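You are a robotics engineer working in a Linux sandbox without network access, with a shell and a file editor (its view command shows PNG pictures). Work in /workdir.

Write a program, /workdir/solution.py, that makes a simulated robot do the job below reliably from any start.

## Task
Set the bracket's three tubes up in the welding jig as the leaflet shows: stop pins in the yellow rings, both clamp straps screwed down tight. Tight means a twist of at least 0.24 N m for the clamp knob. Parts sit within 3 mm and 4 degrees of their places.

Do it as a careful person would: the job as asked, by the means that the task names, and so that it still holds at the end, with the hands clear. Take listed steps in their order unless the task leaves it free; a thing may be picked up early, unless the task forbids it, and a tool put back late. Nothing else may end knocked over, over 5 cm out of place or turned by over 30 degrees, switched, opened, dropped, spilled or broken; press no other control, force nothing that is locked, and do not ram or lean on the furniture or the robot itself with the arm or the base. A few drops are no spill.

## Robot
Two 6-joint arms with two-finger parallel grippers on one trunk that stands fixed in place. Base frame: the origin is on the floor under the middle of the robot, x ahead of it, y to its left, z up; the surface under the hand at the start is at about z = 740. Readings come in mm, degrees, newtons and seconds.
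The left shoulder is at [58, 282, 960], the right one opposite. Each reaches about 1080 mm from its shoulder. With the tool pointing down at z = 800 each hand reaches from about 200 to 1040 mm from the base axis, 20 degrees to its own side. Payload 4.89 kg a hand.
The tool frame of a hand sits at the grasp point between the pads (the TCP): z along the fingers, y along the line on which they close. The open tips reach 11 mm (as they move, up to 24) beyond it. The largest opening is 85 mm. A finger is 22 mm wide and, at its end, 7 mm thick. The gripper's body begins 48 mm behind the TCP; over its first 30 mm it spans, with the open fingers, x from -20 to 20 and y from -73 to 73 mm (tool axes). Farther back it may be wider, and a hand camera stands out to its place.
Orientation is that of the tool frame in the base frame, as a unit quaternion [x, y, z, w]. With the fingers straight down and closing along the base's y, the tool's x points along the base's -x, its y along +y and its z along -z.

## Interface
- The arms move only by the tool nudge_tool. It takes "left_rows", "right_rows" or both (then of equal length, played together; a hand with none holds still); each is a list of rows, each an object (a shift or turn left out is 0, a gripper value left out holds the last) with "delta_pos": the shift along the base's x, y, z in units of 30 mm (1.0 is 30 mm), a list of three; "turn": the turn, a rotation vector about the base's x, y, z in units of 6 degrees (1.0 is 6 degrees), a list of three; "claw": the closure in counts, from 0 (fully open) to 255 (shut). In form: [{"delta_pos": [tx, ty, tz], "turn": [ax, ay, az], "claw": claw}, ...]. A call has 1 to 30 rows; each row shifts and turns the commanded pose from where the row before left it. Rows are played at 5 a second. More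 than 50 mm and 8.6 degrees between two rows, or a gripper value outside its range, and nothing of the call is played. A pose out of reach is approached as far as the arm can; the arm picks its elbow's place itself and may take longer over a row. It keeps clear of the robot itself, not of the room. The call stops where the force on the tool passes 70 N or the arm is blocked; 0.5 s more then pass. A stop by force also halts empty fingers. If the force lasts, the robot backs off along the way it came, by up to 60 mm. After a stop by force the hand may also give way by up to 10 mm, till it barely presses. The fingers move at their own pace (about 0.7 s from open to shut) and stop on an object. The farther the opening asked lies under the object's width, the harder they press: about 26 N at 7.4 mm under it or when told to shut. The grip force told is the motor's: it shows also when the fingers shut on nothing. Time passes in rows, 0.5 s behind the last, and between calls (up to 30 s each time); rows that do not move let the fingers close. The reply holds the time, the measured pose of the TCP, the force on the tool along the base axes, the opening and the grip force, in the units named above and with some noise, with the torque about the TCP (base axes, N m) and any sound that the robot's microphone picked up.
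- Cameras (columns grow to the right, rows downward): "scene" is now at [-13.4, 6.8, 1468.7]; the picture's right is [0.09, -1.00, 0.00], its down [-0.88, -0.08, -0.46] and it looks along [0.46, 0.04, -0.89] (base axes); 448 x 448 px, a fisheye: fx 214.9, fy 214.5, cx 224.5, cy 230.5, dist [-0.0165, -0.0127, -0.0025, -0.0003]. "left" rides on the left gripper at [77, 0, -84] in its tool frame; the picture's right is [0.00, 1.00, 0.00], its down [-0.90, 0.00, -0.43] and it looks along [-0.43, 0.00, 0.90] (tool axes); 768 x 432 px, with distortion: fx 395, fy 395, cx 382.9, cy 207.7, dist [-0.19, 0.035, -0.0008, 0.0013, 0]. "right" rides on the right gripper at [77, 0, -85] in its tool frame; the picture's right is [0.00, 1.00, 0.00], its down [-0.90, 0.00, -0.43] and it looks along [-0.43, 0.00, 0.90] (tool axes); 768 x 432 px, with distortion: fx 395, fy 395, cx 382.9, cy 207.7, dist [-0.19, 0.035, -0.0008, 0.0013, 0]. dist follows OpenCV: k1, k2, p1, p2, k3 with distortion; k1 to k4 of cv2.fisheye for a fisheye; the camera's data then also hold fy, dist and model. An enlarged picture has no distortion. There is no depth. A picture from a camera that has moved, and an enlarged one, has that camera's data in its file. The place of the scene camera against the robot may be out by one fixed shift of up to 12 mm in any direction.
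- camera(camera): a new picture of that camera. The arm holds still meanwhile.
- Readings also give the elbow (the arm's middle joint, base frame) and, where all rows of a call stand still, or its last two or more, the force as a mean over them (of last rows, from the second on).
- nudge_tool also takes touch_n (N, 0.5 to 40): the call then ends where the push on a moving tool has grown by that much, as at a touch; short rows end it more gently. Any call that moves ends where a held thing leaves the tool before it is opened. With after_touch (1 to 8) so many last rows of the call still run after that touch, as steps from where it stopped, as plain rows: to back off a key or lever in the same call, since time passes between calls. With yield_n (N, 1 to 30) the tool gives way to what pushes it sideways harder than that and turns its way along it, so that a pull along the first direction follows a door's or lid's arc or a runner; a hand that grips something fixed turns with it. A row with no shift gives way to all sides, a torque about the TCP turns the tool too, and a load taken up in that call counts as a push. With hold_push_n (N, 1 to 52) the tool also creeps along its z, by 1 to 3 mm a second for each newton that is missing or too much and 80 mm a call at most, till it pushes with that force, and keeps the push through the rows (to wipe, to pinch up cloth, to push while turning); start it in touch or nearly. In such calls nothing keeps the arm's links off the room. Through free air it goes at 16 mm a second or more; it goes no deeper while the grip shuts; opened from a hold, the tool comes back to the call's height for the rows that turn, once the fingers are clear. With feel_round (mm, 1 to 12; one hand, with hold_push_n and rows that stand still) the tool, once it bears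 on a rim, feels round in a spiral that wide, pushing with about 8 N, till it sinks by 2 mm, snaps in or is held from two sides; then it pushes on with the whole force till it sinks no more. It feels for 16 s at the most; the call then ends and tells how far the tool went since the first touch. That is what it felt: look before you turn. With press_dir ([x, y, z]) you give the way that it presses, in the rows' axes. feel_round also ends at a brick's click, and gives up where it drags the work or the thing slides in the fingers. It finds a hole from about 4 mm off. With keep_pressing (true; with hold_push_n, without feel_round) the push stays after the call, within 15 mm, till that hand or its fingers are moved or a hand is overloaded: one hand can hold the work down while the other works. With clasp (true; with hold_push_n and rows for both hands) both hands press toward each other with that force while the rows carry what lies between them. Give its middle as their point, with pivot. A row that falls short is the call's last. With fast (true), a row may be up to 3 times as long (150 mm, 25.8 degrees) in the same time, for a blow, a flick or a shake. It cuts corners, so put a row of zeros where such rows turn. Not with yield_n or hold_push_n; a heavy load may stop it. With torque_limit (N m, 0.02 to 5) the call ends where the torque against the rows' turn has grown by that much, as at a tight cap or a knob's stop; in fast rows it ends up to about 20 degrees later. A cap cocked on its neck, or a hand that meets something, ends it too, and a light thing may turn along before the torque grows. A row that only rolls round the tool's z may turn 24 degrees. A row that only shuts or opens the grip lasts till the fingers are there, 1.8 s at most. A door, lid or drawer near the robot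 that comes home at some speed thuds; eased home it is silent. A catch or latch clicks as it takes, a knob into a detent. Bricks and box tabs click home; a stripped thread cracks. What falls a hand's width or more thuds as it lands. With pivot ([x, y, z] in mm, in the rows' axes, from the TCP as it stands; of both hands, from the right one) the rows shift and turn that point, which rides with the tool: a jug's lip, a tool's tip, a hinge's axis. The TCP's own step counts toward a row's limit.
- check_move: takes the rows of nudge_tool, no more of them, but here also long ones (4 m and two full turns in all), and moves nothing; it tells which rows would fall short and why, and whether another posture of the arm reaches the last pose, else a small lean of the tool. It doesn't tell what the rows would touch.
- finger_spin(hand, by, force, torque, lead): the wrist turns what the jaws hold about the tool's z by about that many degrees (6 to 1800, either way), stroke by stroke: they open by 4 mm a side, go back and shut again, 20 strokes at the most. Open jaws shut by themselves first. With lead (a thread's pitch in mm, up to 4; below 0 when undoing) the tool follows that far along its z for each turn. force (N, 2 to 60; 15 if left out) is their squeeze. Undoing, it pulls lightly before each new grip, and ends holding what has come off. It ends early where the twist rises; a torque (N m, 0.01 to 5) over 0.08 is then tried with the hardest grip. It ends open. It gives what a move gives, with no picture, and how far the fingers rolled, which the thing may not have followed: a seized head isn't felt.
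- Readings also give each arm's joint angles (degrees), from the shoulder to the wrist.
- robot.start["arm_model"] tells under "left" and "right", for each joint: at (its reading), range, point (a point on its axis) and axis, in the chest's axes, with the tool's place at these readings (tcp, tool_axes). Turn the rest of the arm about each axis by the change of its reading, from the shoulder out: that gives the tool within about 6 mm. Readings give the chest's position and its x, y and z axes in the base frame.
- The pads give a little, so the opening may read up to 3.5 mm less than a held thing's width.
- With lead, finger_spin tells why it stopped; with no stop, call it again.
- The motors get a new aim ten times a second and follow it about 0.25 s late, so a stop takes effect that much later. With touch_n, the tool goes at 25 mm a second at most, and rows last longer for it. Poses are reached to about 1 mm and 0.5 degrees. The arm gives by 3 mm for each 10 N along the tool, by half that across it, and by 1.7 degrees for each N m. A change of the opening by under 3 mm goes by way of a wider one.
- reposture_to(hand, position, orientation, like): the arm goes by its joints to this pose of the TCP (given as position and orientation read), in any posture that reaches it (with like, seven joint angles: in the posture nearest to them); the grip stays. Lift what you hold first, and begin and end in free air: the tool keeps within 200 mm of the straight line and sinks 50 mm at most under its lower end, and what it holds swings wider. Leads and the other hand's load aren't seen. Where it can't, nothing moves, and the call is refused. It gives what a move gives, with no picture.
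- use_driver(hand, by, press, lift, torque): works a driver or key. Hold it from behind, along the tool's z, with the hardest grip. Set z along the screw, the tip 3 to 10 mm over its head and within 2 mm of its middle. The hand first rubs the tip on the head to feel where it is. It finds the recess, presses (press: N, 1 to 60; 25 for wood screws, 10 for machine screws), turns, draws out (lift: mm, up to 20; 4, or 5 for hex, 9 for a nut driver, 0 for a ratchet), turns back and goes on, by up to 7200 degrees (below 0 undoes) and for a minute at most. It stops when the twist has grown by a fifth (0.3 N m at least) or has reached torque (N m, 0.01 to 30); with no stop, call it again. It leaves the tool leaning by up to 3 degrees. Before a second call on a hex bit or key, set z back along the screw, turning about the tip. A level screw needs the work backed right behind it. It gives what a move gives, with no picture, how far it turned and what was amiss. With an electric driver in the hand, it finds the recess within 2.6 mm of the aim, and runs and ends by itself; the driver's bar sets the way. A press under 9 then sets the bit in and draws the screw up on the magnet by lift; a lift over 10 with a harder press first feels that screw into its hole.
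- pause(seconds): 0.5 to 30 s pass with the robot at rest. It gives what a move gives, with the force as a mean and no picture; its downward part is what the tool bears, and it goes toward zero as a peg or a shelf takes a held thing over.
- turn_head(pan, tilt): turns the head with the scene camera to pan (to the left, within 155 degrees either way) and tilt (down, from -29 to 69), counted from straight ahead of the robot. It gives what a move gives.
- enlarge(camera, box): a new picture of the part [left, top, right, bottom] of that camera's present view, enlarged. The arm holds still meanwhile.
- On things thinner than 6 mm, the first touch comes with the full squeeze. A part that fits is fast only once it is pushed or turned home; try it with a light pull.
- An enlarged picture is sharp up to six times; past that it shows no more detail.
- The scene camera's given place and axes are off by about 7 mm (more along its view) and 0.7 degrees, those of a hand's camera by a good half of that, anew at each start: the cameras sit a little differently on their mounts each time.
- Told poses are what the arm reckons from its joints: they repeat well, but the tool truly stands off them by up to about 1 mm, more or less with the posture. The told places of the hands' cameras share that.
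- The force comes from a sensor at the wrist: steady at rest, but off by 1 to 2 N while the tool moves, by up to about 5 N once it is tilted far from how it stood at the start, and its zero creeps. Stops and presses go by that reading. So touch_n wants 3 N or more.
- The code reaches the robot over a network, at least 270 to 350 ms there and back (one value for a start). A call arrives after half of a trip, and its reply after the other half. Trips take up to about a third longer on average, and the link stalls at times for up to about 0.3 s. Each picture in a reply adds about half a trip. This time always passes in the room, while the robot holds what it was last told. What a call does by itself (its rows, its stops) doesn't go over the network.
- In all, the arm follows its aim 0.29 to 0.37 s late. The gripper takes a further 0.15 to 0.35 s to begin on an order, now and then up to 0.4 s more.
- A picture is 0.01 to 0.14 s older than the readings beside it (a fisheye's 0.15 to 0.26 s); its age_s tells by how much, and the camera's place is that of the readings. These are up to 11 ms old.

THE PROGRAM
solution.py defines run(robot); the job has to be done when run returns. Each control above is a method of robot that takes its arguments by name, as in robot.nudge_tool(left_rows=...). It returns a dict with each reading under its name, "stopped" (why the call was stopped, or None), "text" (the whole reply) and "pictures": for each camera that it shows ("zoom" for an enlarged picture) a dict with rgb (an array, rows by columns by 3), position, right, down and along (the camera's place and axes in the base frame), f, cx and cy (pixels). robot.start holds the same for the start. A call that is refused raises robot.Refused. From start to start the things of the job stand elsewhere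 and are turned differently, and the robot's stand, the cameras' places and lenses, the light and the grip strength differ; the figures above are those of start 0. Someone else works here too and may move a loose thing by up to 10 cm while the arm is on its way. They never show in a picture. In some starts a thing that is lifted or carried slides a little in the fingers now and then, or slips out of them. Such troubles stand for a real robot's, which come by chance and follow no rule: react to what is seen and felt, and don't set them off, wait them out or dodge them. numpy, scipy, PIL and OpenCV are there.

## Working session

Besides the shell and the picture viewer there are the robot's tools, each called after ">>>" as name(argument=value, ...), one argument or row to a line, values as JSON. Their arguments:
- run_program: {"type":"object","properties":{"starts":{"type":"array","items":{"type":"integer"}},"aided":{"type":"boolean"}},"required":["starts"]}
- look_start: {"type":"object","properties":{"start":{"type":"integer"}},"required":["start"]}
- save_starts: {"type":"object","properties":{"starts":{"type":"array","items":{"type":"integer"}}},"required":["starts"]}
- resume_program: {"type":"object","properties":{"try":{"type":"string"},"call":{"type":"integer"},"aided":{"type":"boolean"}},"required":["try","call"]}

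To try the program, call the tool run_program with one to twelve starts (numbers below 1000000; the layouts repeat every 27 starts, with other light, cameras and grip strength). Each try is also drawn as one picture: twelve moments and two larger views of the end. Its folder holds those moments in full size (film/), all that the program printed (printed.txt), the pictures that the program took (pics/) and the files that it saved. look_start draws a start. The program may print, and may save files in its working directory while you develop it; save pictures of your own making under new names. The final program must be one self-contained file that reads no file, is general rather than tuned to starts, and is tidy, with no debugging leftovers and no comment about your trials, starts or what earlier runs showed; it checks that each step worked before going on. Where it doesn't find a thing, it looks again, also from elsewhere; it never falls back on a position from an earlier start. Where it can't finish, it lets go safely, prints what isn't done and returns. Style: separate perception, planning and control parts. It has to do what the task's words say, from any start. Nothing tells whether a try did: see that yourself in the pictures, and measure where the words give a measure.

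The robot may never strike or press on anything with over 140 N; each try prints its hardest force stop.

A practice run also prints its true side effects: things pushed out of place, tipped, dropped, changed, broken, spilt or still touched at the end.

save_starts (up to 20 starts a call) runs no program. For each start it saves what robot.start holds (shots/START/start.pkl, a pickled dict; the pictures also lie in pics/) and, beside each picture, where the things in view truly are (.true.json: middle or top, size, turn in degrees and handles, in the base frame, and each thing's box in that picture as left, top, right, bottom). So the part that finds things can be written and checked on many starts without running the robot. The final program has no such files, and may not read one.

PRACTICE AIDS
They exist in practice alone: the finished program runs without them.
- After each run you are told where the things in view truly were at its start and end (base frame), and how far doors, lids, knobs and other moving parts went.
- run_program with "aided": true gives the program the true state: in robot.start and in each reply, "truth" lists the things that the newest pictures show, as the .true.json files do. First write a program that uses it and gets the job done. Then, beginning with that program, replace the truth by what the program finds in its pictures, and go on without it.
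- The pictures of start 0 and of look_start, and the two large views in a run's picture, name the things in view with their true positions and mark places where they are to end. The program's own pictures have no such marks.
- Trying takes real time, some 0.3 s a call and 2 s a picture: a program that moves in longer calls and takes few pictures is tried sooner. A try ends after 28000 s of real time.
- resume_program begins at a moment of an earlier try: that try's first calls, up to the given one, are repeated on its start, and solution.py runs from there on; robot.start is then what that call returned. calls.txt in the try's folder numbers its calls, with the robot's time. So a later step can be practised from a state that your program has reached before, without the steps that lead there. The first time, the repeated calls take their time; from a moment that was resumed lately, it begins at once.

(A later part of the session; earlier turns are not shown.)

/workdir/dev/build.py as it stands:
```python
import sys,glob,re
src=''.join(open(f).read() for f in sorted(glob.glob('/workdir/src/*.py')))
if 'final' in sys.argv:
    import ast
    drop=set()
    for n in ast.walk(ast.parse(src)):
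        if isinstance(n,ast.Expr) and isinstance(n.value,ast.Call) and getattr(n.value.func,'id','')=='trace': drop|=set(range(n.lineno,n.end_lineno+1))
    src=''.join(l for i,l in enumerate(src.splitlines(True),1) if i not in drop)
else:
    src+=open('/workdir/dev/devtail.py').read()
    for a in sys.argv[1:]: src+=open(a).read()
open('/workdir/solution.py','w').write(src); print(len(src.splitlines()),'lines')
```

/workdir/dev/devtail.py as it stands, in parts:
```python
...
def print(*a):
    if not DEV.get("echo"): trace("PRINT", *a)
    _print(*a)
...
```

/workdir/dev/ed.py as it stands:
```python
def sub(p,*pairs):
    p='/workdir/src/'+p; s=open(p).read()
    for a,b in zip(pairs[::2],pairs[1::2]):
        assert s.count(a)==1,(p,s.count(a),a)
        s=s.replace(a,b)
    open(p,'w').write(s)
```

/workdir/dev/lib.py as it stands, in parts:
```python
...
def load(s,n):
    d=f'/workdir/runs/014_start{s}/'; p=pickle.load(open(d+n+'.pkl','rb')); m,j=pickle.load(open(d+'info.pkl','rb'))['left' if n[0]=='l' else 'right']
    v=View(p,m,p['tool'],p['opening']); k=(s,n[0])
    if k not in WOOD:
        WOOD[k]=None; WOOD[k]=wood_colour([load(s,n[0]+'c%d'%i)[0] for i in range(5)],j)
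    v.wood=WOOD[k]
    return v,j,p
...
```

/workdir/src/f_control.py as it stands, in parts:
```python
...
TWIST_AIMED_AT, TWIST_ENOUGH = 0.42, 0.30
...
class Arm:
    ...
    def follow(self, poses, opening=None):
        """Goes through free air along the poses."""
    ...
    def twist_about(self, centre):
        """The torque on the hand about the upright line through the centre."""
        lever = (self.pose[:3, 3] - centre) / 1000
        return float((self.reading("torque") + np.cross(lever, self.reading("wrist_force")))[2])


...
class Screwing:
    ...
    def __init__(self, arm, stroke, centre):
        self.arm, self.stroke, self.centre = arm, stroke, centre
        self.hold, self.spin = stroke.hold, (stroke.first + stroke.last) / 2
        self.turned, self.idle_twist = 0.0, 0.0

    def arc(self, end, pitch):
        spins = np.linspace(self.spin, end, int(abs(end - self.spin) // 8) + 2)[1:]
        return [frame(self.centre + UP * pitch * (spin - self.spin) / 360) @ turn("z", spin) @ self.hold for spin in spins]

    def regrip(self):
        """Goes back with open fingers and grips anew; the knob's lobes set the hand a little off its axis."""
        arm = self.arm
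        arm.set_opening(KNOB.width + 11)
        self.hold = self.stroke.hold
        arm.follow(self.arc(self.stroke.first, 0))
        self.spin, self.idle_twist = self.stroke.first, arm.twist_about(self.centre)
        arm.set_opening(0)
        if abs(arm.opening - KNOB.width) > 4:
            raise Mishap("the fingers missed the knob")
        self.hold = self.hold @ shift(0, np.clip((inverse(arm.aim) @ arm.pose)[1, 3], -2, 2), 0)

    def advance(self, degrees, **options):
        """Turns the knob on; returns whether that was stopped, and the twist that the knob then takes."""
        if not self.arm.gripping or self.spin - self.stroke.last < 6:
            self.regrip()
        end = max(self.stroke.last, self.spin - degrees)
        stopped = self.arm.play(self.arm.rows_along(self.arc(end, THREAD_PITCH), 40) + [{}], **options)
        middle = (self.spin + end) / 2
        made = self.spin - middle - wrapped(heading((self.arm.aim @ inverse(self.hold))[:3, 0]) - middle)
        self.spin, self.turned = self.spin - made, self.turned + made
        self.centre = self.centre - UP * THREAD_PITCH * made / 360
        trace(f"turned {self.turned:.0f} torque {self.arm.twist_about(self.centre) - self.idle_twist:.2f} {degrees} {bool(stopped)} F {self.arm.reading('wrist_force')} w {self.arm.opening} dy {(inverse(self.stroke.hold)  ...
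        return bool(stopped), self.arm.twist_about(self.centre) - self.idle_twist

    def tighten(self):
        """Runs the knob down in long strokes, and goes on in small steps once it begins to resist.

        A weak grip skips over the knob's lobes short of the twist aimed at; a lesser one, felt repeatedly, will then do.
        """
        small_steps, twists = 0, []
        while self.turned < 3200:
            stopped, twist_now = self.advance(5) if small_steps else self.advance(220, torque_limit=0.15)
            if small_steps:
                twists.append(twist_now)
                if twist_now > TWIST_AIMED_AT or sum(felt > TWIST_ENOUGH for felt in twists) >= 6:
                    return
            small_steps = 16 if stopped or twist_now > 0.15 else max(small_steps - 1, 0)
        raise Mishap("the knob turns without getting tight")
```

```bash
cd /workdir && grep -n "turned\|==" runs/025_start65/trace.txt | awk 'NR>8' | cut -c1-130 | awk 'NR<25 || NR%6==0' | head -90; grep -n "turned\|==" runs/025_start65/trace.txt | grep -B25 "knob on the short" | cut -c1-130
```

```text
61:[276] == knob on the long tube's strap 716.5
67:[310] turned 84 torque 0.20 220 False F [-0.7 -2.2  1.3] w 34.3 dy 0.2
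68:[314] turned 89 torque 0.06 5 False F [-1.3  0.4  1. ] w 35.6 dy 0.2
69:[315] turned 94 torque 0.09 5 False F [-1.6  0.1  0.5] w 35.6 dy 0.2
70:[316] turned 99 torque 0.09 5 False F [-1.   0.2  0.9] w 35.6 dy 0.2
71:[317] turned 104 torque 0.08 5 False F [-1.5  1.1  1.1] w 35.6 dy 0.2
72:[318] turned 109 torque 0.09 5 False F [-2.  -0.1  1.2] w 35.6 dy 0.2
73:[319] turned 114 torque 0.07 5 False F [-1.  -0.4  0.9] w 35.6 dy 0.2
74:[320] turned 119 torque 0.09 5 False F [-1.1 -1.   1.4] w 35.6 dy 0.2
75:[321] turned 124 torque 0.13 5 False F [-0.2 -2.8  1.1] w 35.6 dy 0.2
76:[322] turned 129 torque 0.12 5 False F [ 0.8 -3.3  1.4] w 35.6 dy 0.2
77:[323] turned 134 torque 0.11 5 False F [ 0.5 -1.9  1.6] w 35.6 dy 0.2
78:[324] turned 139 torque 0.13 5 False F [-0.2 -3.   0.4] w 35.6 dy 0.2
79:[325] turned 144 torque 0.19 5 False F [ 0.6 -4.1  1.1] w 35.6 dy 0.2
80:[326] turned 149 torque 0.18 5 False F [ 0.4 -2.6  1.2] w 35.6 dy 0.2
81:[327] turned 154 torque 0.15 5 False F [ 0.3 -4.6  1.7] w 35.6 dy 0.2
82:[328] turned 159 torque 0.19 5 False F [-0.2 -4.   1.3] w 35.6 dy 0.2
83:[329] turned 164 torque 0.20 5 False F [ 0.2 -3.3  1.8] w 35.6 dy 0.2
84:[333] turned 169 torque 0.04 5 False F [-2.1  0.2  0. ] w 36.0 dy 0.2
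85:[334] turned 174 torque 0.08 5 False F [-1.4 -0.2  0.6] w 36.0 dy 0.2
86:[335] turned 179 torque 0.04 5 False F [-1.8  0.7  0.3] w 36.0 dy 0.2
87:[336] turned 184 torque 0.09 5 False F [-1.2  1.2  0.2] w 36.0 dy 0.2
88:[337] turned 189 torque 0.04 5 False F [-1.6  0.8  0.5] w 36.0 dy 0.2
89:[338] turned 194 torque 0.12 5 False F [-1.  -0.5  1. ] w 36.0 dy 0.2
95:[344] turned 224 torque 0.19 5 False F [-0.2 -4.4  1.8] w 36.0 dy 0.2
101:[353] turned 254 torque 0.03 5 False F [-1.4  0.3  0.1] w 35.6 dy 0.3
107:[359] turned 284 torque 0.05 5 False F [-1.1 -0.6  1.4] w 35.6 dy 0.3
113:[365] turned 314 torque 0.10 5 False F [-4.8 -4.5  2.4] w 35.6 dy 0.3
119:[374] turned 348 torque 0.03 5 False F [-2.1  0.7  1. ] w 34.3 dy 0.2
125:[380] turned 378 torque 0.05 5 False F [-0.3 -1.9  1. ] w 34.3 dy 0.2
131:[386] turned 408 torque 0.16 5 False F [ 0.2 -3.7  1.1] w 34.3 dy 0.2
137:[395] turned 438 torque 0.03 5 False F [-1.9  0.2  5.5] w 35.6 dy 0.4
143:[401] turned 468 torque 0.07 5 False F [ 0.2 -1.2  5.5] w 35.6 dy 0.4
149:[410] turned 498 torque 0.02 5 False F [-1.7  0.   0.7] w 36.0 dy 0.2
155:[416] turned 528 torque 0.05 5 False F [-1.7  0.3  1.4] w 36.0 dy 0.2
161:[422] turned 558 torque 0.09 5 False F [-0.6 -2.4  1.7] w 36.0 dy 0.2
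167:[431] turned 588 torque 0.02 5 False F [-2.   2.1  1.1] w 35.6 dy -0.0
173:[437] turned 618 torque 0.10 5 False F [-1.7  1.5  0.7] w 35.6 dy -0.0
179:[443] turned 648 torque 0.20 5 False F [-1.3 -0.2  1.5] w 35.6 dy -0.0
185:[452] turned 678 torque 0.05 5 False F [-0.8  0.7  0.9] w 34.3 dy -0.1
191:[458] turned 708 torque 0.11 5 False F [-0.9  0.4  2.3] w 34.3 dy -0.1
197:[467] turned 738 torque 0.06 5 False F [-5.6  0.3  0. ] w 35.3 dy -0.0
203:[473] turned 768 torque 0.03 5 False F [-5.2 -0.9  0.4] w 35.3 dy -0.0
209:[479] turned 798 torque 0.14 5 False F [-4.5 -1.7  1.7] w 35.3 dy -0.0
215:[488] turned 832 torque 0.03 5 False F [-6.5  0.1  1. ] w 36.0 dy 0.2
221:[494] turned 862 torque 0.02 5 False F [-6.4  0.1  0.9] w 36.0 dy 0.2
227:[500] turned 892 torque 0.13 5 False F [-2.8 -1.1  1.7] w 36.0 dy 0.2
233:[515] turned 1080 torque 0.07 5 False F [-1.6  1.1  0.4] w 36.0 dy 0.3
239:[521] turned 1110 torque 0.12 5 False F [-1.5 -0.3  1.7] w 36.0 dy 0.3
245:[527] turned 1140 torque 0.16 5 False F [ 0.2 -2.5  2.5] w 35.6 dy 0.3
251:[536] turned 1170 torque 0.08 5 False F [-0.8  0.7  1. ] w 36.0 dy 0.1
257:[542] turned 1200 torque 0.09 5 False F [-4.6 -1.1  2.1] w 36.0 dy 0.1
263:[551] turned 1230 torque 0.06 5 False F [-5.1 -1.4  0.5] w 35.3 dy -0.0
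269:[557] turned 1260 torque 0.06 5 False F [-1.4  0.3  1. ] w 34.6 dy -0.0
275:[563] turned 1290 torque 0.17 5 False F [-1.5  0.3  2.1] w 34.6 dy -0.0
281:[572] turned 1320 torque 0.04 5 False F [ 2.5 -0.9  2. ] w 34.6 dy 1.4
287:[578] turned 1350 torque 0.04 5 False F [ 1.9 -6.   2.4] w 34.3 dy 1.4
293:[584] turned 1380 torque 0.19 5 False F [-2.7 -7.1  2.5] w 34.3 dy 1.4
299:[593] turned 1410 torque 0.08 5 False F [ 0.2 -2.7  1. ] w 35.6 dy 0.3
305:[599] turned 1440 torque 0.18 5 False F [ 2.2 -4.7  1.2] w 35.6 dy 0.3
311:[608] turned 1470 torque 0.02 5 False F [-3.3  2.1  2. ] w 36.0 dy -0.9
317:[614] turned 1500 torque 0.02 5 False F [-2.8  4.3  2.8] w 36.0 dy -0.9
323:[620] turned 1530 torque 0.11 5 False F [1.4 5.9 3.5] w 36.0 dy -0.9
329:[638] turned 1876 torque 0.20 220 False F [-2.3  3.1  1.9] w 35.3 dy -0.0
335:[647] turned 1906 torque 0.10 5 False F [-0.2 -1.5  3.8] w 34.6 dy 0.5
341:[653] turned 1936 torque 0.16 5 False F [-0.2 -3.2  5.7] w 34.3 dy 0.5
347:[662] turned 1966 torque 0.08 5 False F [-1.7  0.   0.4] w 35.6 dy 0.2
353:[668] turned 1996 torque 0.04 5 False F [-1.9  1.7  0.5] w 35.6 dy 0.2
359:[674] turned 2026 torque 0.14 5 False F [-0.8 -1.9  2.8] w 35.6 dy 0.2
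365:[683] turned 2056 torque 0.00 5 False F [-2.8  1.7  0.6] w 36.0 dy -0.0
371:[689] turned 2086 torque 0.09 5 False F [-1.4  1.9  1.2] w 36.0 dy -0.0
377:[695] turned 2116 torque 0.16 5 False F [-1.9 -0.7  1.2] w 36.0 dy -0.0
383:[704] turned 2146 torque 0.07 5 False F [-1.2  0.8  0.7] w 35.6 dy 0.0
389:[710] turned 2176 torque 0.38 5 False F [-3.3 -2.7  1.9] w 35.6 dy 0.0
401:[763] turned 550 torque 0.05 220 False F [-1.4 -0.1  0. ] w 36.0 dy 0.5
407:[781] turned 1540 torque 0.04 220 False F [-0.3 -2.3  5. ] w 34.3 dy 0.5
413:[795] turned 2185 torque 0.19 5 False F [-1.4 -0.3  3.5] w 35.6 dy 0.6
419:[801] turned 2215 torque 0.45 5 False F [-2.7 -2.   5.9] w 34.3 dy 0.6
367:[685] turned 2066 torque 0.04 5 False F [-2.   0.4  0.5] w 36.0 dy -0.0
368:[686] turned 2071 torque 0.05 5 False F [-2.7  1.4  1.4] w 36.0 dy -0.0
369:[687] turned 2076 torque 0.05 5 False F [-2.3  0.9  0.4] w 36.0 dy -0.0
370:[688] turned 2081 torque 0.10 5 False F [-2.   0.3  0.9] w 36.0 dy -0.0
371:[689] turned 2086 torque 0.09 5 False F [-1.4  1.9  1.2] w 36.0 dy -0.0
372:[690] turned 2091 torque 0.12 5 False F [-1.4  1.1  1.1] w 36.0 dy -0.0
373:[691] turned 2096 torque 0.09 5 False F [-1.3 -0.3  1.8] w 36.0 dy -0.0
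374:[692] turned 2101 torque 0.12 5 False F [-2.7  0.4  0.7] w 36.0 dy -0.0
375:[693] turned 2106 torque 0.17 5 False F [-2.7 -1.2  1.4] w 36.0 dy -0.0
376:[694] turned 2111 torque 0.19 5 False F [-2.  -2.   1.8] w 36.0 dy -0.0
377:[695] turned 2116 torque 0.16 5 False F [-1.9 -0.7  1.2] w 36.0 dy -0.0
378:[699] turned 2121 torque 0.05 5 False F [-2.3  0.5  0.5] w 35.6 dy 0.0
379:[700] turned 2126 torque 0.03 5 False F [-2.3  0.2  1. ] w 35.6 dy 0.0
380:[701] turned 2131 torque 0.09 5 False F [-1.   0.3  0.9] w 35.6 dy 0.0
381:[702] turned 2136 torque 0.01 5 False F [-2.7  1.2 -0.2] w 35.6 dy 0.0
382:[703] turned 2141 torque 0.05 5 False F [-1.9  1.3  1.1] w 35.6 dy 0.0
383:[704] turned 2146 torque 0.07 5 False F [-1.2  0.8  0.7] w 35.6 dy 0.0
384:[705] turned 2151 torque 0.12 5 False F [-1.6  1.5  0.3] w 35.6 dy 0.0
385:[706] turned 2156 torque 0.11 5 False F [-1.4  1.   0.6] w 35.6 dy 0.0
386:[707] turned 2161 torque 0.16 5 False F [-1.9  0.1  1. ] w 35.6 dy 0.0
387:[708] turned 2166 torque 0.22 5 False F [-3.   0.7  1.1] w 35.6 dy 0.0
388:[709] turned 2171 torque 0.22 5 False F [-0.1  2.3  1.4] w 35.6 dy 0.0
389:[710] turned 2176 torque 0.38 5 False F [-3.3 -2.7  1.9] w 35.6 dy 0.0
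390:[711] turned 2181 torque 0.32 5 False F [-2.1  0.3  1.4] w 35.6 dy 0.0
391:[712] turned 2186 torque 0.56 5 False F [-2.1 -0.5  1.3] w 35.6 dy 0.0
393:[720] == knob on the short tube's strap 1492.9
```

```bash
cd /workdir && sed -n 1,200p runs/025_start58/trace.txt | grep -A22 "stop pin for the brace" | cut -c1-200; grep -A14 "strap on the short" runs/025_start58/trace.txt | cut -c1-200;  grep -A14 "strap on the short" runs/025_start79/trace.txt | cut -c1-200
```

```text
[190] == stop pin for the brace 472.3
[197] pick stop pin [ 634.3 -157.5  771.7] 0 right True 1.4 tilt 0 corr [-0.1  0.  -0.2] 0.9 TRUE-this [-0.2  0.5  0. ] yaw 0 tilt 0
[200] close False 0.0 [35.1 18.9 35.1 19.1] [0. 0. 0.]
[200] PRINT Trouble: the stop pin has been moved.
[202] == stop pin for the brace 504.5
[206] PRINT Trouble: the stop pin is no longer where it was.
[206] == stop pin for the brace 514.0
[213] pick stop pin [ 638.4 -253.9  752.7] 0 right True 15.4 tilt 30 corr [-0.3 -0.9 -0.1] 0.99 TRUE-this [ 0.6  1.8 -0.1] yaw 0 tilt 90
[215] close False 0.74 [30.8 19.3 30.6 19.3] [ 0.  -0.8 -0.1]
[219] in hand True 0.9 [ 1.8  2.5 -2.8] [ 4.1 -2.1  0.1] jig [0. 0. 0.] TRUE-this [-1.2 -2.4  4.6] yaw 0 tilt 1
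[226] STOP stopped in row 3 (right hand): it sank and bears again, or is held from two sides; the commanded pose is now the measured one
[226] placed [ 1.   3.7 -4.3] [-0.5 -1.1 -0.7]
[234] sits stop pin True 0.99 [-0.   0.4 -1.6] [-0.1 -0.1 -0.1] TRUE-this [-0.2  1.  -0.2] yaw 0 tilt 0
[234] == strap on the long tube 595.3
[240] pick clamp strap [ 752.7 -291.9  758.2] 0 right True 1.2 tilt 0 corr [-0.   0.3 -0.1] 1.0 TRUE-this [ 0.3  0.7 -0. ] yaw 0 tilt 0
[243] close True 1.0 [25.  83.7 25.  83.7] [ 0.3 -0.3 -0. ]
[247] in hand True 1.0 [-0.1 -0.4 -0.2] [ 0.1  0.2 -0.1] jig [-0.3  0.   0.3] TRUE-this [-0.4  0.6 -0. ] yaw -0 tilt 1
[250] placed [ 0.1  0.3 -0.2] [-0.3 -0.3 -0.7]
[257] sits clamp strap True 0.99 [-0.4 -0.  -0.2] [-0.4 -0.2  0.1] TRUE-this [-0.6  0.6 -0.2] yaw 0 tilt 0
[257] == strap on the short tube 651.3
[263] pick clamp strap [ 696.9 -374.6  750.6] 36 right False 7.2 tilt 0 corr [ 0.3  0.1 -0.2] 1.0 TRUE-this [-0.2  0.5  0.1] yaw 0 tilt 36
[266] close True 1.0 [22.8 88.8 26.1 83.8] [ 0.  -0.1 -0.1]
[267] PRINT Trouble: the fingers shut to 0 mm, which is not the clamp strap.
[270] == strap on the short tube 688.3
[280] pick clamp strap [ 693.  -384.5  744.2] 0 right True 4.1 tilt 0 corr [ 0.3  0.  -0.1] 1.0 TRUE-this [-0.3  0.5 -0.1] yaw 0 tilt 0
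[283] close True 1.0 [25.  83.5 25.  83.6] [-0.  -0.1 -0.1]
[287] in hand True 1.0 [ 0.7 -1.2 -0.3] [-0.3  0.  -0. ] jig [-0.   0.1 -0.3] TRUE-this [-0.5  0.7  0.3] yaw 0 tilt 1
[292] placed [ 0.6 -0.1 -0.3] [-0.3 -0.6  1.1]
[299] sits clamp strap True 0.99 [ 0.6 -0.4 -0.2] [ 0.2 -0.6 -0. ] TRUE-this [ 0.7  0.4 -0.2] yaw 0 tilt 0
[257] == strap on the short tube 651.3
[263] pick clamp strap [ 696.9 -374.6  750.6] 36 right False 7.2 tilt 0 corr [ 0.3  0.1 -0.2] 1.0 TRUE-this [-0.2  0.5  0.1] yaw 0 tilt 36
[266] close True 1.0 [22.8 88.8 26.1 83.8] [ 0.  -0.1 -0.1]
[267] PRINT Trouble: the fingers shut to 0 mm, which is not the clamp strap.
[270] == strap on the short tube 688.3
[280] pick clamp strap [ 693.  -384.5  744.2] 0 right True 4.1 tilt 0 corr [ 0.3  0.  -0.1] 1.0 TRUE-this [-0.3  0.5 -0.1] yaw 0 tilt 0
[283] close True 1.0 [25.  83.5 25.  83.6] [-0.  -0.1 -0.1]
[287] in hand True 1.0 [ 0.7 -1.2 -0.3] [-0.3  0.  -0. ] jig [-0.   0.1 -0.3] TRUE-this [-0.5  0.7  0.3] yaw 0 tilt 1
[292] placed [ 0.6 -0.1 -0.3] [-0.3 -0.6  1.1]
[299] sits clamp strap True 0.99 [ 0.6 -0.4 -0.2] [ 0.2 -0.6 -0. ] TRUE-this [ 0.7  0.4 -0.2] yaw 0 tilt 0
[303] sits stop pin True 0.97 [-0.  -0.1 -0.9] [-0.2 -0.1 -0. ] TRUE-this [-0.2  1.  -0.2] yaw 0 tilt 0
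[303] sits stop pin True 0.94 [ 0.6 -0.3 -0.2] [ 0.2  0.2 -0.1] TRUE-this [-0.3  0.9 -0.2] yaw 0 tilt 0
[303] sits long tube True 0.97 [ 0.9 -0.3  1.2] [ 0.7 -0.1  0.3] TRUE-this [-0.2  0.5 -0.2] yaw 0 tilt 0
[303] sits short tube True 0.92 [-1.6  0.4  1.7] [-0.1 -0.3 -0.2] TRUE-this [-0.3  0.9 -0.2] yaw 0 tilt 0
[303] sits brace True 0.99 [-0.3 -0.3  2.2] [-0.1  0.   0.6] TRUE-this [-0.9  1.3 -0.2] yaw 1 tilt 0
[303] sits stop pin True 0.94 [ 0.8  0.7 -2.2] [-0.1 -0.  -0. ] TRUE-this [-0.2  1.  -0.2] yaw 0 tilt 0
[303] sits clamp strap True 1.0 [-0.5 -0.1  0. ] [-0.8 -0.2  0.2] TRUE-this [-0.6  0.6 -0.2] yaw 0 tilt 0
[303] sits clamp strap True 0.96 [ 0.4  0.  -0.1] [-1.5  0.6  0.5] TRUE-this [ 0.7  0.4 -0.2] yaw 0 tilt 0
[303] == knob on the long tube's strap 762.2
[237] == strap on the short tube 605.5
[243] pick clamp strap [ 765.5 -201.6  750.4] 40 right False 7.6 tilt 0 corr [ 0.2 -0.  -0.2] 0.99 TRUE-this [0.4 0.6 0.8] yaw -0 tilt 39
[246] close True 1.0 [22.3 83.6 25.3 88.2] [ 0.4  0.3 -0. ]
[247] PRINT Trouble: the fingers shut to 0 mm, which is not the clamp strap.
[250] == strap on the short tube 645.7
[260] pick clamp strap [ 763.6 -196.8  743.9] 0 right True 8.0 tilt 10 corr [0.1 0.1 0.1] 0.96 TRUE-this [ 0.4  0.7 -0. ] yaw 0 tilt 0
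[264] close True 1.0 [ 0.  73.6 25.  73.4] [ 0.1  0.2 -0.1]
[268] in hand True 0.98 [-0.1 -0.9 -0. ] [ 0.2 -0.  -0.1] jig [0. 0. 0.] TRUE-this [ 0.3  0.3 -0.4] yaw -0 tilt 0
[272] placed [0.1 0.  0.1] [-0.2 -1.1  0.7]
[279] sits clamp strap True 0.99 [ 0.4  0.  -0.2] [ 0.1  0.3 -0. ] TRUE-this [0.  0.3 0.1] yaw 0 tilt 0
[284] sits stop pin True 0.99 [ 0.2 -0.3 -1.6] [-0.1 -0.  -0.1] TRUE-this [0.1 0.8 0.1] yaw 0 tilt 0
[284] sits stop pin True 1.0 [ 0.4 -0.6  0.3] [ 0.2  0.2 -0. ] TRUE-this [-0.   0.8  0.1] yaw 0 tilt 0
[284] sits long tube True 0.97 [ 1.1 -0.6  0.5] [ 0.5 -0.1  0.4] TRUE-this [0.  0.3 0.1] yaw 0 tilt 0
[284] sits short tube True 0.91 [-1.3  0.6 -0.2] [-0.2 -0.2 -0.3] TRUE-this [-1.   0.8  0.1] yaw 0 tilt 0
[284] sits brace True 0.97 [-0.  -0.1  0.5] [ 0.4  0.9 -0. ] TRUE-this [-0.6  0.1  0.1] yaw 0 tilt 0
[284] sits stop pin True 0.98 [-0.3  0.5 -2.2] [-0.  0. -0.] TRUE-this [ 0.  -0.2  0.1] yaw 0 tilt 0
[284] sits clamp strap True 0.99 [-0.4 -0.4  0. ] [-0.1 -0.4  0.2] TRUE-this [-0.4  0.4  0.1] yaw 0 tilt 0
[284] sits clamp strap True 0.94 [ 0.3  0.3 -0.3] [-0.2  0.1  0.1] TRUE-this [0.  0.3 0.1] yaw 0 tilt 0
[284] == knob on the long tube's strap 728.7
```

```bash
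cd /workdir && cat > /tmp/q.py <<'EOF'
import pickle, numpy as np
np.set_printoptions(suppress=True, precision=2, linewidth=200)
st,log=pickle.load(open('runs/025_start65/log.pkl','rb'))
for i in list(range(305,336))+list(range(690,714)):
    n,kw,o=log[i]
    rows=kw.get('right_rows') or kw.get('left_rows') or []
    print(i+1,n,len(rows),[r.get('claw') for r in rows if 'claw' in r],np.array(o['right_position']),np.array(o['right_wrist_force']),np.array(o['right_torque']),o['right_gripper_width'],o['right_finger_force'])
tr=[o['truth'] for n,kw,o in log if o.get('truth')][-1]
print([t for t in tr if 'knob' in t['name']])
EOF
python /tmp/q.py
```

```text
306 nudge_tool 18 [] [944.9  -8.5 828.7] [-1.5  0.6  0.6] [-0.1  -0.15 -0.13] 45.9 0.0
307 nudge_tool 1 [117] [944.9  -8.6 828.8] [-1.4  0.3  0.3] [-0.05 -0.16 -0.11] 45.9 0.1
308 nudge_tool 7 [] [947.9 -11.7 828.7] [-1.7  0.9  0.3] [-0.16 -0.23 -0.17] 45.9 0.1
309 nudge_tool 1 [255] [947.8 -11.5 828.9] [-2.   1.6  0.7] [-0.07 -0.1  -0.09] 34.3 34.6
310 nudge_tool 12 [] [945.1  -4.7 828.6] [-0.7 -2.2  1.3] [-0.04 -0.08  0.01] 34.3 34.0
311 nudge_tool 1 [117] [944.4  -3.8 828.7] [-1.4  0.3  1.4] [-0.04 -0.13 -0.03] 46.5 0.1
312 nudge_tool 12 [] [947.8 -12.  828.6] [-1.5  0.6 -0.1] [-0.11 -0.21 -0.16] 46.5 0.1
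313 nudge_tool 1 [255] [947.6 -12.1 828.6] [-0.9  1.3  0.2] [-0.16 -0.11 -0.14] 35.6 33.6
314 nudge_tool 2 [] [947.4 -12.  828.8] [-1.3  0.4  1. ] [-0.06 -0.12 -0.1 ] 35.6 33.5
315 nudge_tool 2 [] [946.9 -11.7 828.8] [-1.6  0.1  0.5] [-0.07 -0.1  -0.07] 35.6 33.6
316 nudge_tool 2 [] [946.4 -11.2 828.7] [-1.   0.2  0.9] [-0.05 -0.15 -0.07] 35.6 33.2
317 nudge_tool 2 [] [946.  -10.9 828.7] [-1.5  1.1  1.1] [-0.13 -0.07 -0.08] 35.6 33.6
318 nudge_tool 2 [] [945.9 -10.4 828.9] [-2.  -0.1  1.2] [-0.02 -0.13 -0.07] 35.6 33.3
319 nudge_tool 2 [] [945.5 -10.  828.9] [-1.  -0.4  0.9] [-0.07 -0.19 -0.1 ] 35.6 33.8
320 nudge_tool 2 [] [945.   -9.5 828.8] [-1.1 -1.   1.4] [-0.04 -0.07 -0.08] 35.6 33.9
321 nudge_tool 2 [] [944.8  -9.1 828.8] [-0.2 -2.8  1.1] [-0.04 -0.12 -0.06] 35.6 34.0
322 nudge_tool 2 [] [944.6  -8.9 828.8] [ 0.8 -3.3  1.4] [-0.03 -0.04 -0.07] 35.6 34.1
323 nudge_tool 2 [] [944.4  -8.4 828.8] [ 0.5 -1.9  1.6] [-0.06 -0.05 -0.07] 35.6 33.6
324 nudge_tool 2 [] [944.4  -7.9 828.6] [-0.2 -3.   0.4] [-0.04 -0.1  -0.06] 35.6 33.5
325 nudge_tool 2 [] [944.2  -7.2 828.7] [ 0.6 -4.1  1.1] [ 0.08 -0.11 -0.01] 35.6 33.5
326 nudge_tool 2 [] [944.2  -6.7 828.7] [ 0.4 -2.6  1.2] [ 0.04 -0.08 -0.01] 35.6 33.6
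327 nudge_tool 2 [] [944.3  -5.9 828.6] [ 0.3 -4.6  1.7] [ 0.1  -0.03 -0.05] 35.6 33.7
328 nudge_tool 2 [] [944.4  -5.4 828.6] [-0.2 -4.   1.3] [ 0.09 -0.12  0.  ] 35.6 33.6
329 nudge_tool 2 [] [944.3  -5.1 828.5] [ 0.2 -3.3  1.8] [-0.05 -0.07  0.01] 35.6 34.0
330 nudge_tool 1 [117] [943.9  -4.2 828.7] [-0.9  0.2  1.7] [-0.02 -0.03 -0.03] 46.5 0.1
331 nudge_tool 12 [] [948.  -12.5 828.5] [-1.9 -0.1  0.7] [-0.05 -0.23 -0.15] 46.5 0.1
332 nudge_tool 1 [255] [947.6 -12.1 828.7] [-1.8 -0.1  0.7] [-0.02 -0.22 -0.13] 36.0 33.7
333 nudge_tool 2 [] [947.  -12.  828.8] [-2.1  0.2  0. ] [-0.02 -0.23 -0.11] 36.0 33.7
334 nudge_tool 2 [] [946.6 -11.7 828.7] [-1.4 -0.2  0.6] [-0.06 -0.1  -0.07] 36.0 33.6
335 nudge_tool 2 [] [946.1 -11.4 828.6] [-1.8  0.7  0.3] [-0.07 -0.21 -0.11] 36.0 33.4
336 nudge_tool 2 [] [945.7 -11.  828.6] [-1.2  1.2  0.2] [-0.07 -0.07 -0.06] 36.0 33.5
691 nudge_tool 2 [] [943.9  -7.5 821.6] [-1.3 -0.3  1.8] [-0.04 -0.11 -0.06] 36.0 33.1
692 nudge_tool 2 [] [944.   -6.6 821.6] [-2.7  0.4  0.7] [-0.04 -0.26 -0.03] 36.0 33.6
693 nudge_tool 2 [] [944.   -6.1 821.6] [-2.7 -1.2  1.4] [ 0.06 -0.22  0.01] 36.0 33.4
694 nudge_tool 2 [] [944.1  -5.6 821.3] [-2.  -2.   1.8] [ 0.05 -0.14  0.02] 36.0 33.7
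695 nudge_tool 2 [] [944.2  -5.1 821.3] [-1.9 -0.7  1.2] [-0.04 -0.12  0.  ] 36.0 33.3
696 nudge_tool 1 [117] [944.2  -5.  821.4] [-1.8  0.5  1.8] [-0.03 -0.14 -0.02] 45.9 0.1
697 nudge_tool 12 [] [948.  -12.2 821.7] [-1.4  0.7  0. ] [-0.08 -0.22 -0.13] 45.9 0.1
698 nudge_tool 1 [255] [947.8 -12.  821.8] [-2.2  1.5  0.6] [-0.08 -0.19 -0.12] 35.6 33.7
699 nudge_tool 2 [] [947.2 -11.7 822.1] [-2.3  0.5  0.5] [ 0.01 -0.2  -0.08] 35.6 33.7
700 nudge_tool 2 [] [946.8 -11.5 822.1] [-2.3  0.2  1. ] [-0.07 -0.2  -0.1 ] 35.6 33.9
701 nudge_tool 2 [] [946.3 -11.1 821.9] [-1.   0.3  0.9] [-0.01 -0.1  -0.04] 35.6 34.3
702 nudge_tool 2 [] [946.  -10.8 821.9] [-2.7  1.2 -0.2] [-0.03 -0.32 -0.11] 35.6 33.8
703 nudge_tool 2 [] [945.8 -10.3 821.9] [-1.9  1.3  1.1] [-0.15 -0.11 -0.08] 35.6 34.0
704 nudge_tool 2 [] [945.5  -9.9 821.9] [-1.2  0.8  0.7] [-0.04 -0.14 -0.06] 35.6 33.6
705 nudge_tool 2 [] [945.   -9.6 821.9] [-1.6  1.5  0.3] [-0.08 -0.14 -0.01] 35.6 33.7
706 nudge_tool 2 [] [944.8  -9.2 821.9] [-1.4  1.   0.6] [-0.07 -0.17 -0.02] 35.6 34.2
707 nudge_tool 2 [] [944.6  -8.7 821.8] [-1.9  0.1  1. ] [-0.08 -0.17  0.03] 35.6 33.9
708 nudge_tool 2 [] [944.4  -8.2 821.8] [-3.   0.7  1.1] [-0.01 -0.18  0.09] 35.6 34.3
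709 nudge_tool 2 [] [944.4  -7.7 821.8] [-0.1  2.3  1.4] [-0.29 -0.19  0.09] 35.6 33.7
710 nudge_tool 2 [] [944.3  -7.2 821.8] [-3.3 -2.7  1.9] [ 0.07 -0.2   0.23] 35.6 34.2
711 nudge_tool 2 [] [944.1  -6.7 821.8] [-2.1  0.3  1.4] [-0.4  -0.23  0.18] 35.6 33.4
712 nudge_tool 2 [] [944.2  -6.2 821.7] [-2.1 -0.5  1.3] [ 0.14 -0.18  0.42] 35.6 34.1
713 nudge_tool 1 [121] [944.3  -5.9 821.6] [-1.4  0.6  1.5] [-0.06 -0.09 -0.07] 44.6 0.0
714 nudge_tool 7 [] [934.6  -4.8 845.6] [-1.8  0.3  0.6] [-0.04 -0.19 -0.05] 44.6 0.0
[{'name': 'clamp knob', 'centre': [951.0, -7.0, 801.0], 'size': [36.0, 34.0, 24.0], 'yaw': 78.0, 'tilt': 0, 'foot_top_z': [789.0, 813.0]}, {'name': 'clamp knob', 'centre': [828.0, 162.0, 801.0], 'size': [36.0, 34.0, 24.0], 'yaw': -78.0, 'tilt': 0, 'foot_top_z': [789.0, 813.0]}]
```

```bash
cd /workdir && python - <<'EOF'
exec(open('dev/ed.py').read())
sub('f_control.py',
'''        self.turned, self.idle_twist = 0.0, 0.0
''',
'''        self.turned, self.idle_twists = 0.0, {}

    @property
    def twist(self):
        """The twist that the knob takes; what the sensor shows with open fingers varies along the stroke."""
        idle = np.interp(self.spin, *zip(*sorted(self.idle_twists.items())))
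        return self.arm.twist_about(self.centre) - idle
''',
'''        self.hold = self.stroke.hold
        arm.follow(self.arc(self.stroke.first, 0))
        self.spin, self.idle_twist = self.stroke.first, arm.twist_about(self.centre)
''',
'''        self.hold, self.idle_twists = self.stroke.hold, {self.spin: arm.twist_about(self.centre)}
        arm.follow(self.arc(self.stroke.first, 0))
        self.spin = self.stroke.first
        self.idle_twists[self.spin] = arm.twist_about(self.centre)
''',
'''        """Turns the knob on; returns whether that was stopped, and the twist that the knob then takes."""
''',
'''        """Turns the knob on, and tells whether that was stopped."""
''',
'''{self.arm.twist_about(self.centre) - self.idle_twist:.2f}''','''{self.twist:.2f}''',
'''        return bool(stopped), self.arm.twist_about(self.centre) - self.idle_twist
''',
'''        return bool(stopped)
''',
'''            stopped, twist_now = self.advance(5) if small_steps else self.advance(220, torque_limit=0.15)
            if small_steps:
                twists.append(twist_now)
                if twist_now > TWIST_AIMED_AT or sum(felt > TWIST_ENOUGH for felt in twists) >= 6:
                    return
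            small_steps = 16 if stopped or twist_now > 0.15 else max(small_steps - 1, 0)
''',
'''            stopped = self.advance(5) if small_steps else self.advance(220, torque_limit=0.15)
            if small_steps:
                twists.append(self.twist)
                if self.twist > TWIST_AIMED_AT or sum(felt > TWIST_ENOUGH for felt in twists) >= 6:
                    return
            small_steps = 16 if stopped or self.twist > 0.15 else max(small_steps - 1, 0)
''')
EOF
python dev/build.py final && awk 'length>120' solution.py | wc -l && awk 'length>130 {print FILENAME": "FNR": "length}' src/*.py | head -80
```

```text
2041 lines
39
src/b_models.py: 210: 131
src/d_parts.py: 228: 136
src/e_plan.py: 141: 133
src/e_plan.py: 154: 139
src/e_plan.py: 173: 133
src/f_control.py: 279: 204
src/g_job.py: 159: 158
src/g_job.py: 174: 232
src/g_job.py: 207: 132
src/g_job.py: 208: 161
```

```bash
cd /workdir && cat > /tmp/q.py <<'EOF'
import pickle, numpy as np, glob, re
np.set_printoptions(suppress=True, precision=2, linewidth=200)
# twist just after opening vs at the first spin, upright hands
for d in sorted(glob.glob('runs/025_*')):
    st,log=pickle.load(open(d+'/log.pkl','rb'))
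    out=[]
    for i,(n,kw,o) in enumerate(log):
        for h in ('left','right'):
            rows=kw.get(h+'_rows')
            if rows and len(rows)==1 and rows[0].get('claw')==117 and i>280:
                j=i+1
                while not any(r.get('claw')==255 for r in log[j][1].get(h+'_rows',[])): j+=1
                out.append(round(o[h+'_torque'][2]-log[j-1][2][h+'_torque'][2],2))
    print(d,out[:24])
EOF
python /tmp/q.py
```

```text
runs/025_start54 [0.02, 0.01, 0.01, 0.01, 0.01, 0.01, -0.02, 0.02, 0.01, 0.02, 0.01, 0.01, 0.01, 0.01]
runs/025_start55 [0.01, 0.0, -0.02, 0.03, 0.0, 0.01, 0.0, -0.01, 0.02, -0.02, 0.0, 0.01, 0.01, 0.01]
runs/025_start58 [0.02, -0.03, -0.01, 0.0, 0.01, 0.01, 0.01, 0.0, 0.01, 0.0, 0.0, 0.0, 0.01, 0.01]
runs/025_start64 [-0.01, 0.0, 0.0, 0.01, 0.0, 0.01, 0.0, 0.03, -0.02, 0.01, 0.0, 0.01, -0.03, 0.01]
runs/025_start65 [0.06, 0.13, 0.12, 0.09, 0.11, 0.09, 0.1, 0.17, 0.08, 0.07, 0.09, 0.09, 0.11, 0.17, 0.1, 0.14, 0.12, 0.13, 0.13, 0.16, 0.07, 0.07, 0.13, 0.12]
runs/025_start66 [-0.01, 0.01, 0.02, 0.01, 0.0, -0.01, -0.01, -0.01, 0.03, 0.01, 0.01, 0.0, -0.01, -0.02]
runs/025_start78 [0.01, 0.0, 0.01, 0.01, 0.01, 0.0, 0.0, 0.02, 0.0, 0.01, 0.01, 0.01, -0.01, -0.01]
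runs/025_start79 [0.02, 0.01, 0.01, 0.01, -0.01, -0.01, -0.01, -0.01, 0.01, 0.02, 0.0, 0.0, 0.0, 0.02]
```

```bash
cd /workdir && sed -i -E 's/(^|[^_.a-zA-Z ]| )twist\((six|x\[|\[|error|step)/\1displacement(\2/g' src/*.py && grep -n "twist(\|displacement(" src/*.py dev/*.py | cut -c1-170; awk 'length>120 && !/trace\(/ && !/"tilt", round/ {print FILENAME":"FNR": "$0}' src/*.py
```

```text
src/a_geometry.py:45:def displacement(six):
src/a_geometry.py:70:    return frame(start[:3, 3] + share * offset, displacement([0, 0, 0, *(share * rotation)])[:3, :3] @ start[:3, :3])
src/c_view.py:173:        return displacement(x[:6]), jig @ displacement([*x[6:9], 0, 0, x[9]])
src/c_view.py:178:        seen = [s.errors(pose, s.view.told @ displacement(error) @ mount) / 0.3 for s, error in zip(sightings, arm_errors)]
src/d_parts.py:178:            pose = frame(pose[:3, 3] + step[:3], displacement(step)[:3, :3] @ pose[:3, :3])
src/f_control.py:247:    def twist(self):
dev/ih2.py:17:        pose = frame(pose[:3, 3] + step[:3], twist(step)[:3, :3] @ pose[:3, :3])
src/a_geometry.py:169:                 & (self.wrist_bend(postures) < self.bend_limit - 6) & (np.abs(postures[..., 5]) <= self.roll_limit - spare_roll))
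src/b_models.py:77:     return Solid([(end * (length / 2 - mitre * (y + 12.5)), y, z) for end in (1, -1) for y in (-12, 12) for z in (11.5, 12.3)])
src/b_models.py:90:     lobe = Solid([rim(angle, inset, z) for angle in range(-24, 25, 8) for inset, z in ((1.5, -2), (0, 0), (0, 10), (1.8, 12))])
src/b_models.py:173: STRAP_REST = [box((-92, -77), (-320, -210), (BENCH_LEVEL, RAIL_LEVEL)), box((-32, -17), (-320, -210), (BENCH_LEVEL, RAIL_LEVEL)),
src/b_models.py:195:     pad = Solid([(x, y + out, tip - back) for x in (-11, 11) for out, back in ((0, 0), (7.5, 0), (7.5, 7), (0, 38), (7.5, 38))])
src/b_models.py:204:              box((30, 98), (-25, 25), (-115, -82)), turned_body((45, -185), (70, -215), (70, -275), (45, -305), count=12)]
src/b_models.py:210:     pieces = [(solid, 3.5, 0.0) for solid in fingers(opening)[:4]] + [(solid, 8.0, 3.0) for solid in (*fingers(opening)[4:], PALM)]
src/c_view.py:178:         seen = [s.errors(pose, s.view.told @ displacement(error) @ mount) / 0.3 for s, error in zip(sightings, arm_errors)]
src/d_parts.py:30:     return view.inside(view.project(points), 4) & ~hidden(view, points, view.hand, 1.0) & ~hidden(view, points, solids, 0.5)
src/d_parts.py:144:         points, normals, lengths, pixel = points[usable], normals[usable], lengths[usable], distances[usable] / view.focal
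src/d_parts.py:158:         blur = 0.8 if kind.colour == "steel" else halfway(view, points + offsets[:, None] * normals, pixel[:, None] * normals)
src/d_parts.py:228:         values = np.concatenate([view.sample(view.likeness["grey"], view.project(points[in_sight(view, points, [PIN_BODY.at(option)])]))
src/d_parts.py:291:             tries = [fitter.fit(kind, guess, FLAT, spans=(12, 8, 4, 2)) for kind in scene.missing() if kind.colour == colour
src/d_parts.py:329:     options = [(firm.share, firm), (sagged.good * sagged.share - 0.08, sagged), (swung.good * swung.share - 0.22, swung)]
src/d_parts.py:338:     match = max((fitter.fit(part.kind, part.pose @ turn("z", spin), slack, spans=(6, 5, 3, 2, 1.2, 1.2)) for spin in spins),
src/d_parts.py:386:         return self.fixtures + [self.leaflet] + [solid for part in self.parts if part is not without for solid in part.solids()]
src/d_parts.py:392:         return lean_of(kind, pose) > 5 and any(solid.distance(raised).min() < 3 for solid in self.obstacles(without)[1:])
src/d_parts.py:403:             return (np.abs(apply(inverse(self.jig) @ part.pose, part.kind.skin)[:, :2]) < PLATE.high[:2] - 12).all(1).any()
src/e_plan.py:132:                     choice = min(choice, (costs[index] + extra + cost, pose, kind.width + opening), key=lambda entry: entry[0])
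src/e_plan.py:141:             take, source, opening = cheapest(grips[i], sources, taking[i], openings, limit - grip_costs[i] - putting[i].min(), False)
src/e_plan.py:154:     near = [solid for solid in scene.obstacles(part)[1:] if (solid.high > skin.min(0) - 30).all() and (solid.low < skin.max(0) + 30).all()]
src/e_plan.py:155:     return np.min([*(local - BENCH.low[:2]).T + 10, *(BENCH.high[:2] - local).T, *(solid.distance(skin) for solid in near)], 0)
src/e_plan.py:161:     rest = set_on(kind, turn("y", 90) if kind.round and attitude[2, 2] < 0.7 else attitude, scene.jig[2, 3] + BENCH_LEVEL)
src/e_plan.py:165:         poses = [moved(turn("z", yaw) @ rest, place) for yaw in ((0,) if kind.round and rest[2, 2] > 0.7 else range(0, 360, 45))]
src/e_plan.py:173:     return [option for spot in islice(free_spots(scene, part), 0, 24, 4) for pose in spot for option in equivalents(part.kind, pose)]
src/e_plan.py:177:     """Poses into which the shutting fingers would level or swivel the part; such a grip will do for the way to clear bench."""
src/e_plan.py:210:         first = plan_transfer(scene, arms, part, sources, stops, 80.0 if direct is None else direct.cost - 10, final=False)
src/e_plan.py:240:         return 10 * (room_around(scene, part, moved(part.pose, by)) < 20).mean() + max(distance - 820, 0) / 20 + norm(by) / 100
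src/e_plan.py:247:             paths = [np.array([moved(tool, 50 * UP), moved(tool, 20 * UP), *(moved(tool, share * by) for share in shares)])
src/e_plan.py:272:     for yaw, tilt, distance in ((0, 0, 400), (0, 25, 250), (90 * side, -5, 300), (-90 * side, -5, 300), (-150 * side, -35, 330)):
src/e_plan.py:286:     cameras = np.array([(way @ turn("z", spin) @ turn("x", 180))[:3, :3] for way in directions for spin in range(0, 360, 15)])
src/e_plan.py:335:         least = min([12.0, *(min(gaps(apply(pose, points), needs, [scene.leaflet]), default=12) - 2 for pose in (start, end))])
src/e_plan.py:355:         hold = shift(0, 0, 5) @ turn("y", tilt) @ turn("z", flip) @ FINGERS_DOWN @ shift(0, 0, 7 - finger_tip(KNOB.width))
src/f_control.py:254:         return [frame(self.centre + UP * pitch * (spin - self.spin) / 360) @ turn("z", spin) @ self.hold for spin in spins]
src/f_control.py:285:         A weak grip skips over the knob's lobes short of the twist aimed at; a lesser one, felt repeatedly, will then do.
src/g_job.py:91:         """Looks at the jig from five sides to learn how the working arm's camera sits; returns the jig and the views."""
src/g_job.py:181:         return any(is_in_place(self.inspect(part.kind, part.pose, aslant=aslant), self.scene, part) for aslant in (0, 50))
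src/g_job.py:284:         elif load is not None or apply(arm.pose, hand_skin(WIDEST)[0])[:, 2].min() < self.scene.jig[2, 3] + CLEAR_LEVEL - 20:
src/g_job.py:307:         in_the_way = [part for part in self.scene.parts if part.in_the_way or (part in strays and part.kind is not step.kind)]
src/g_job.py:353:             if step in self.done and not is_in_place(views, self.scene, self.done[step]) and not self.sits(self.done[step]):
```

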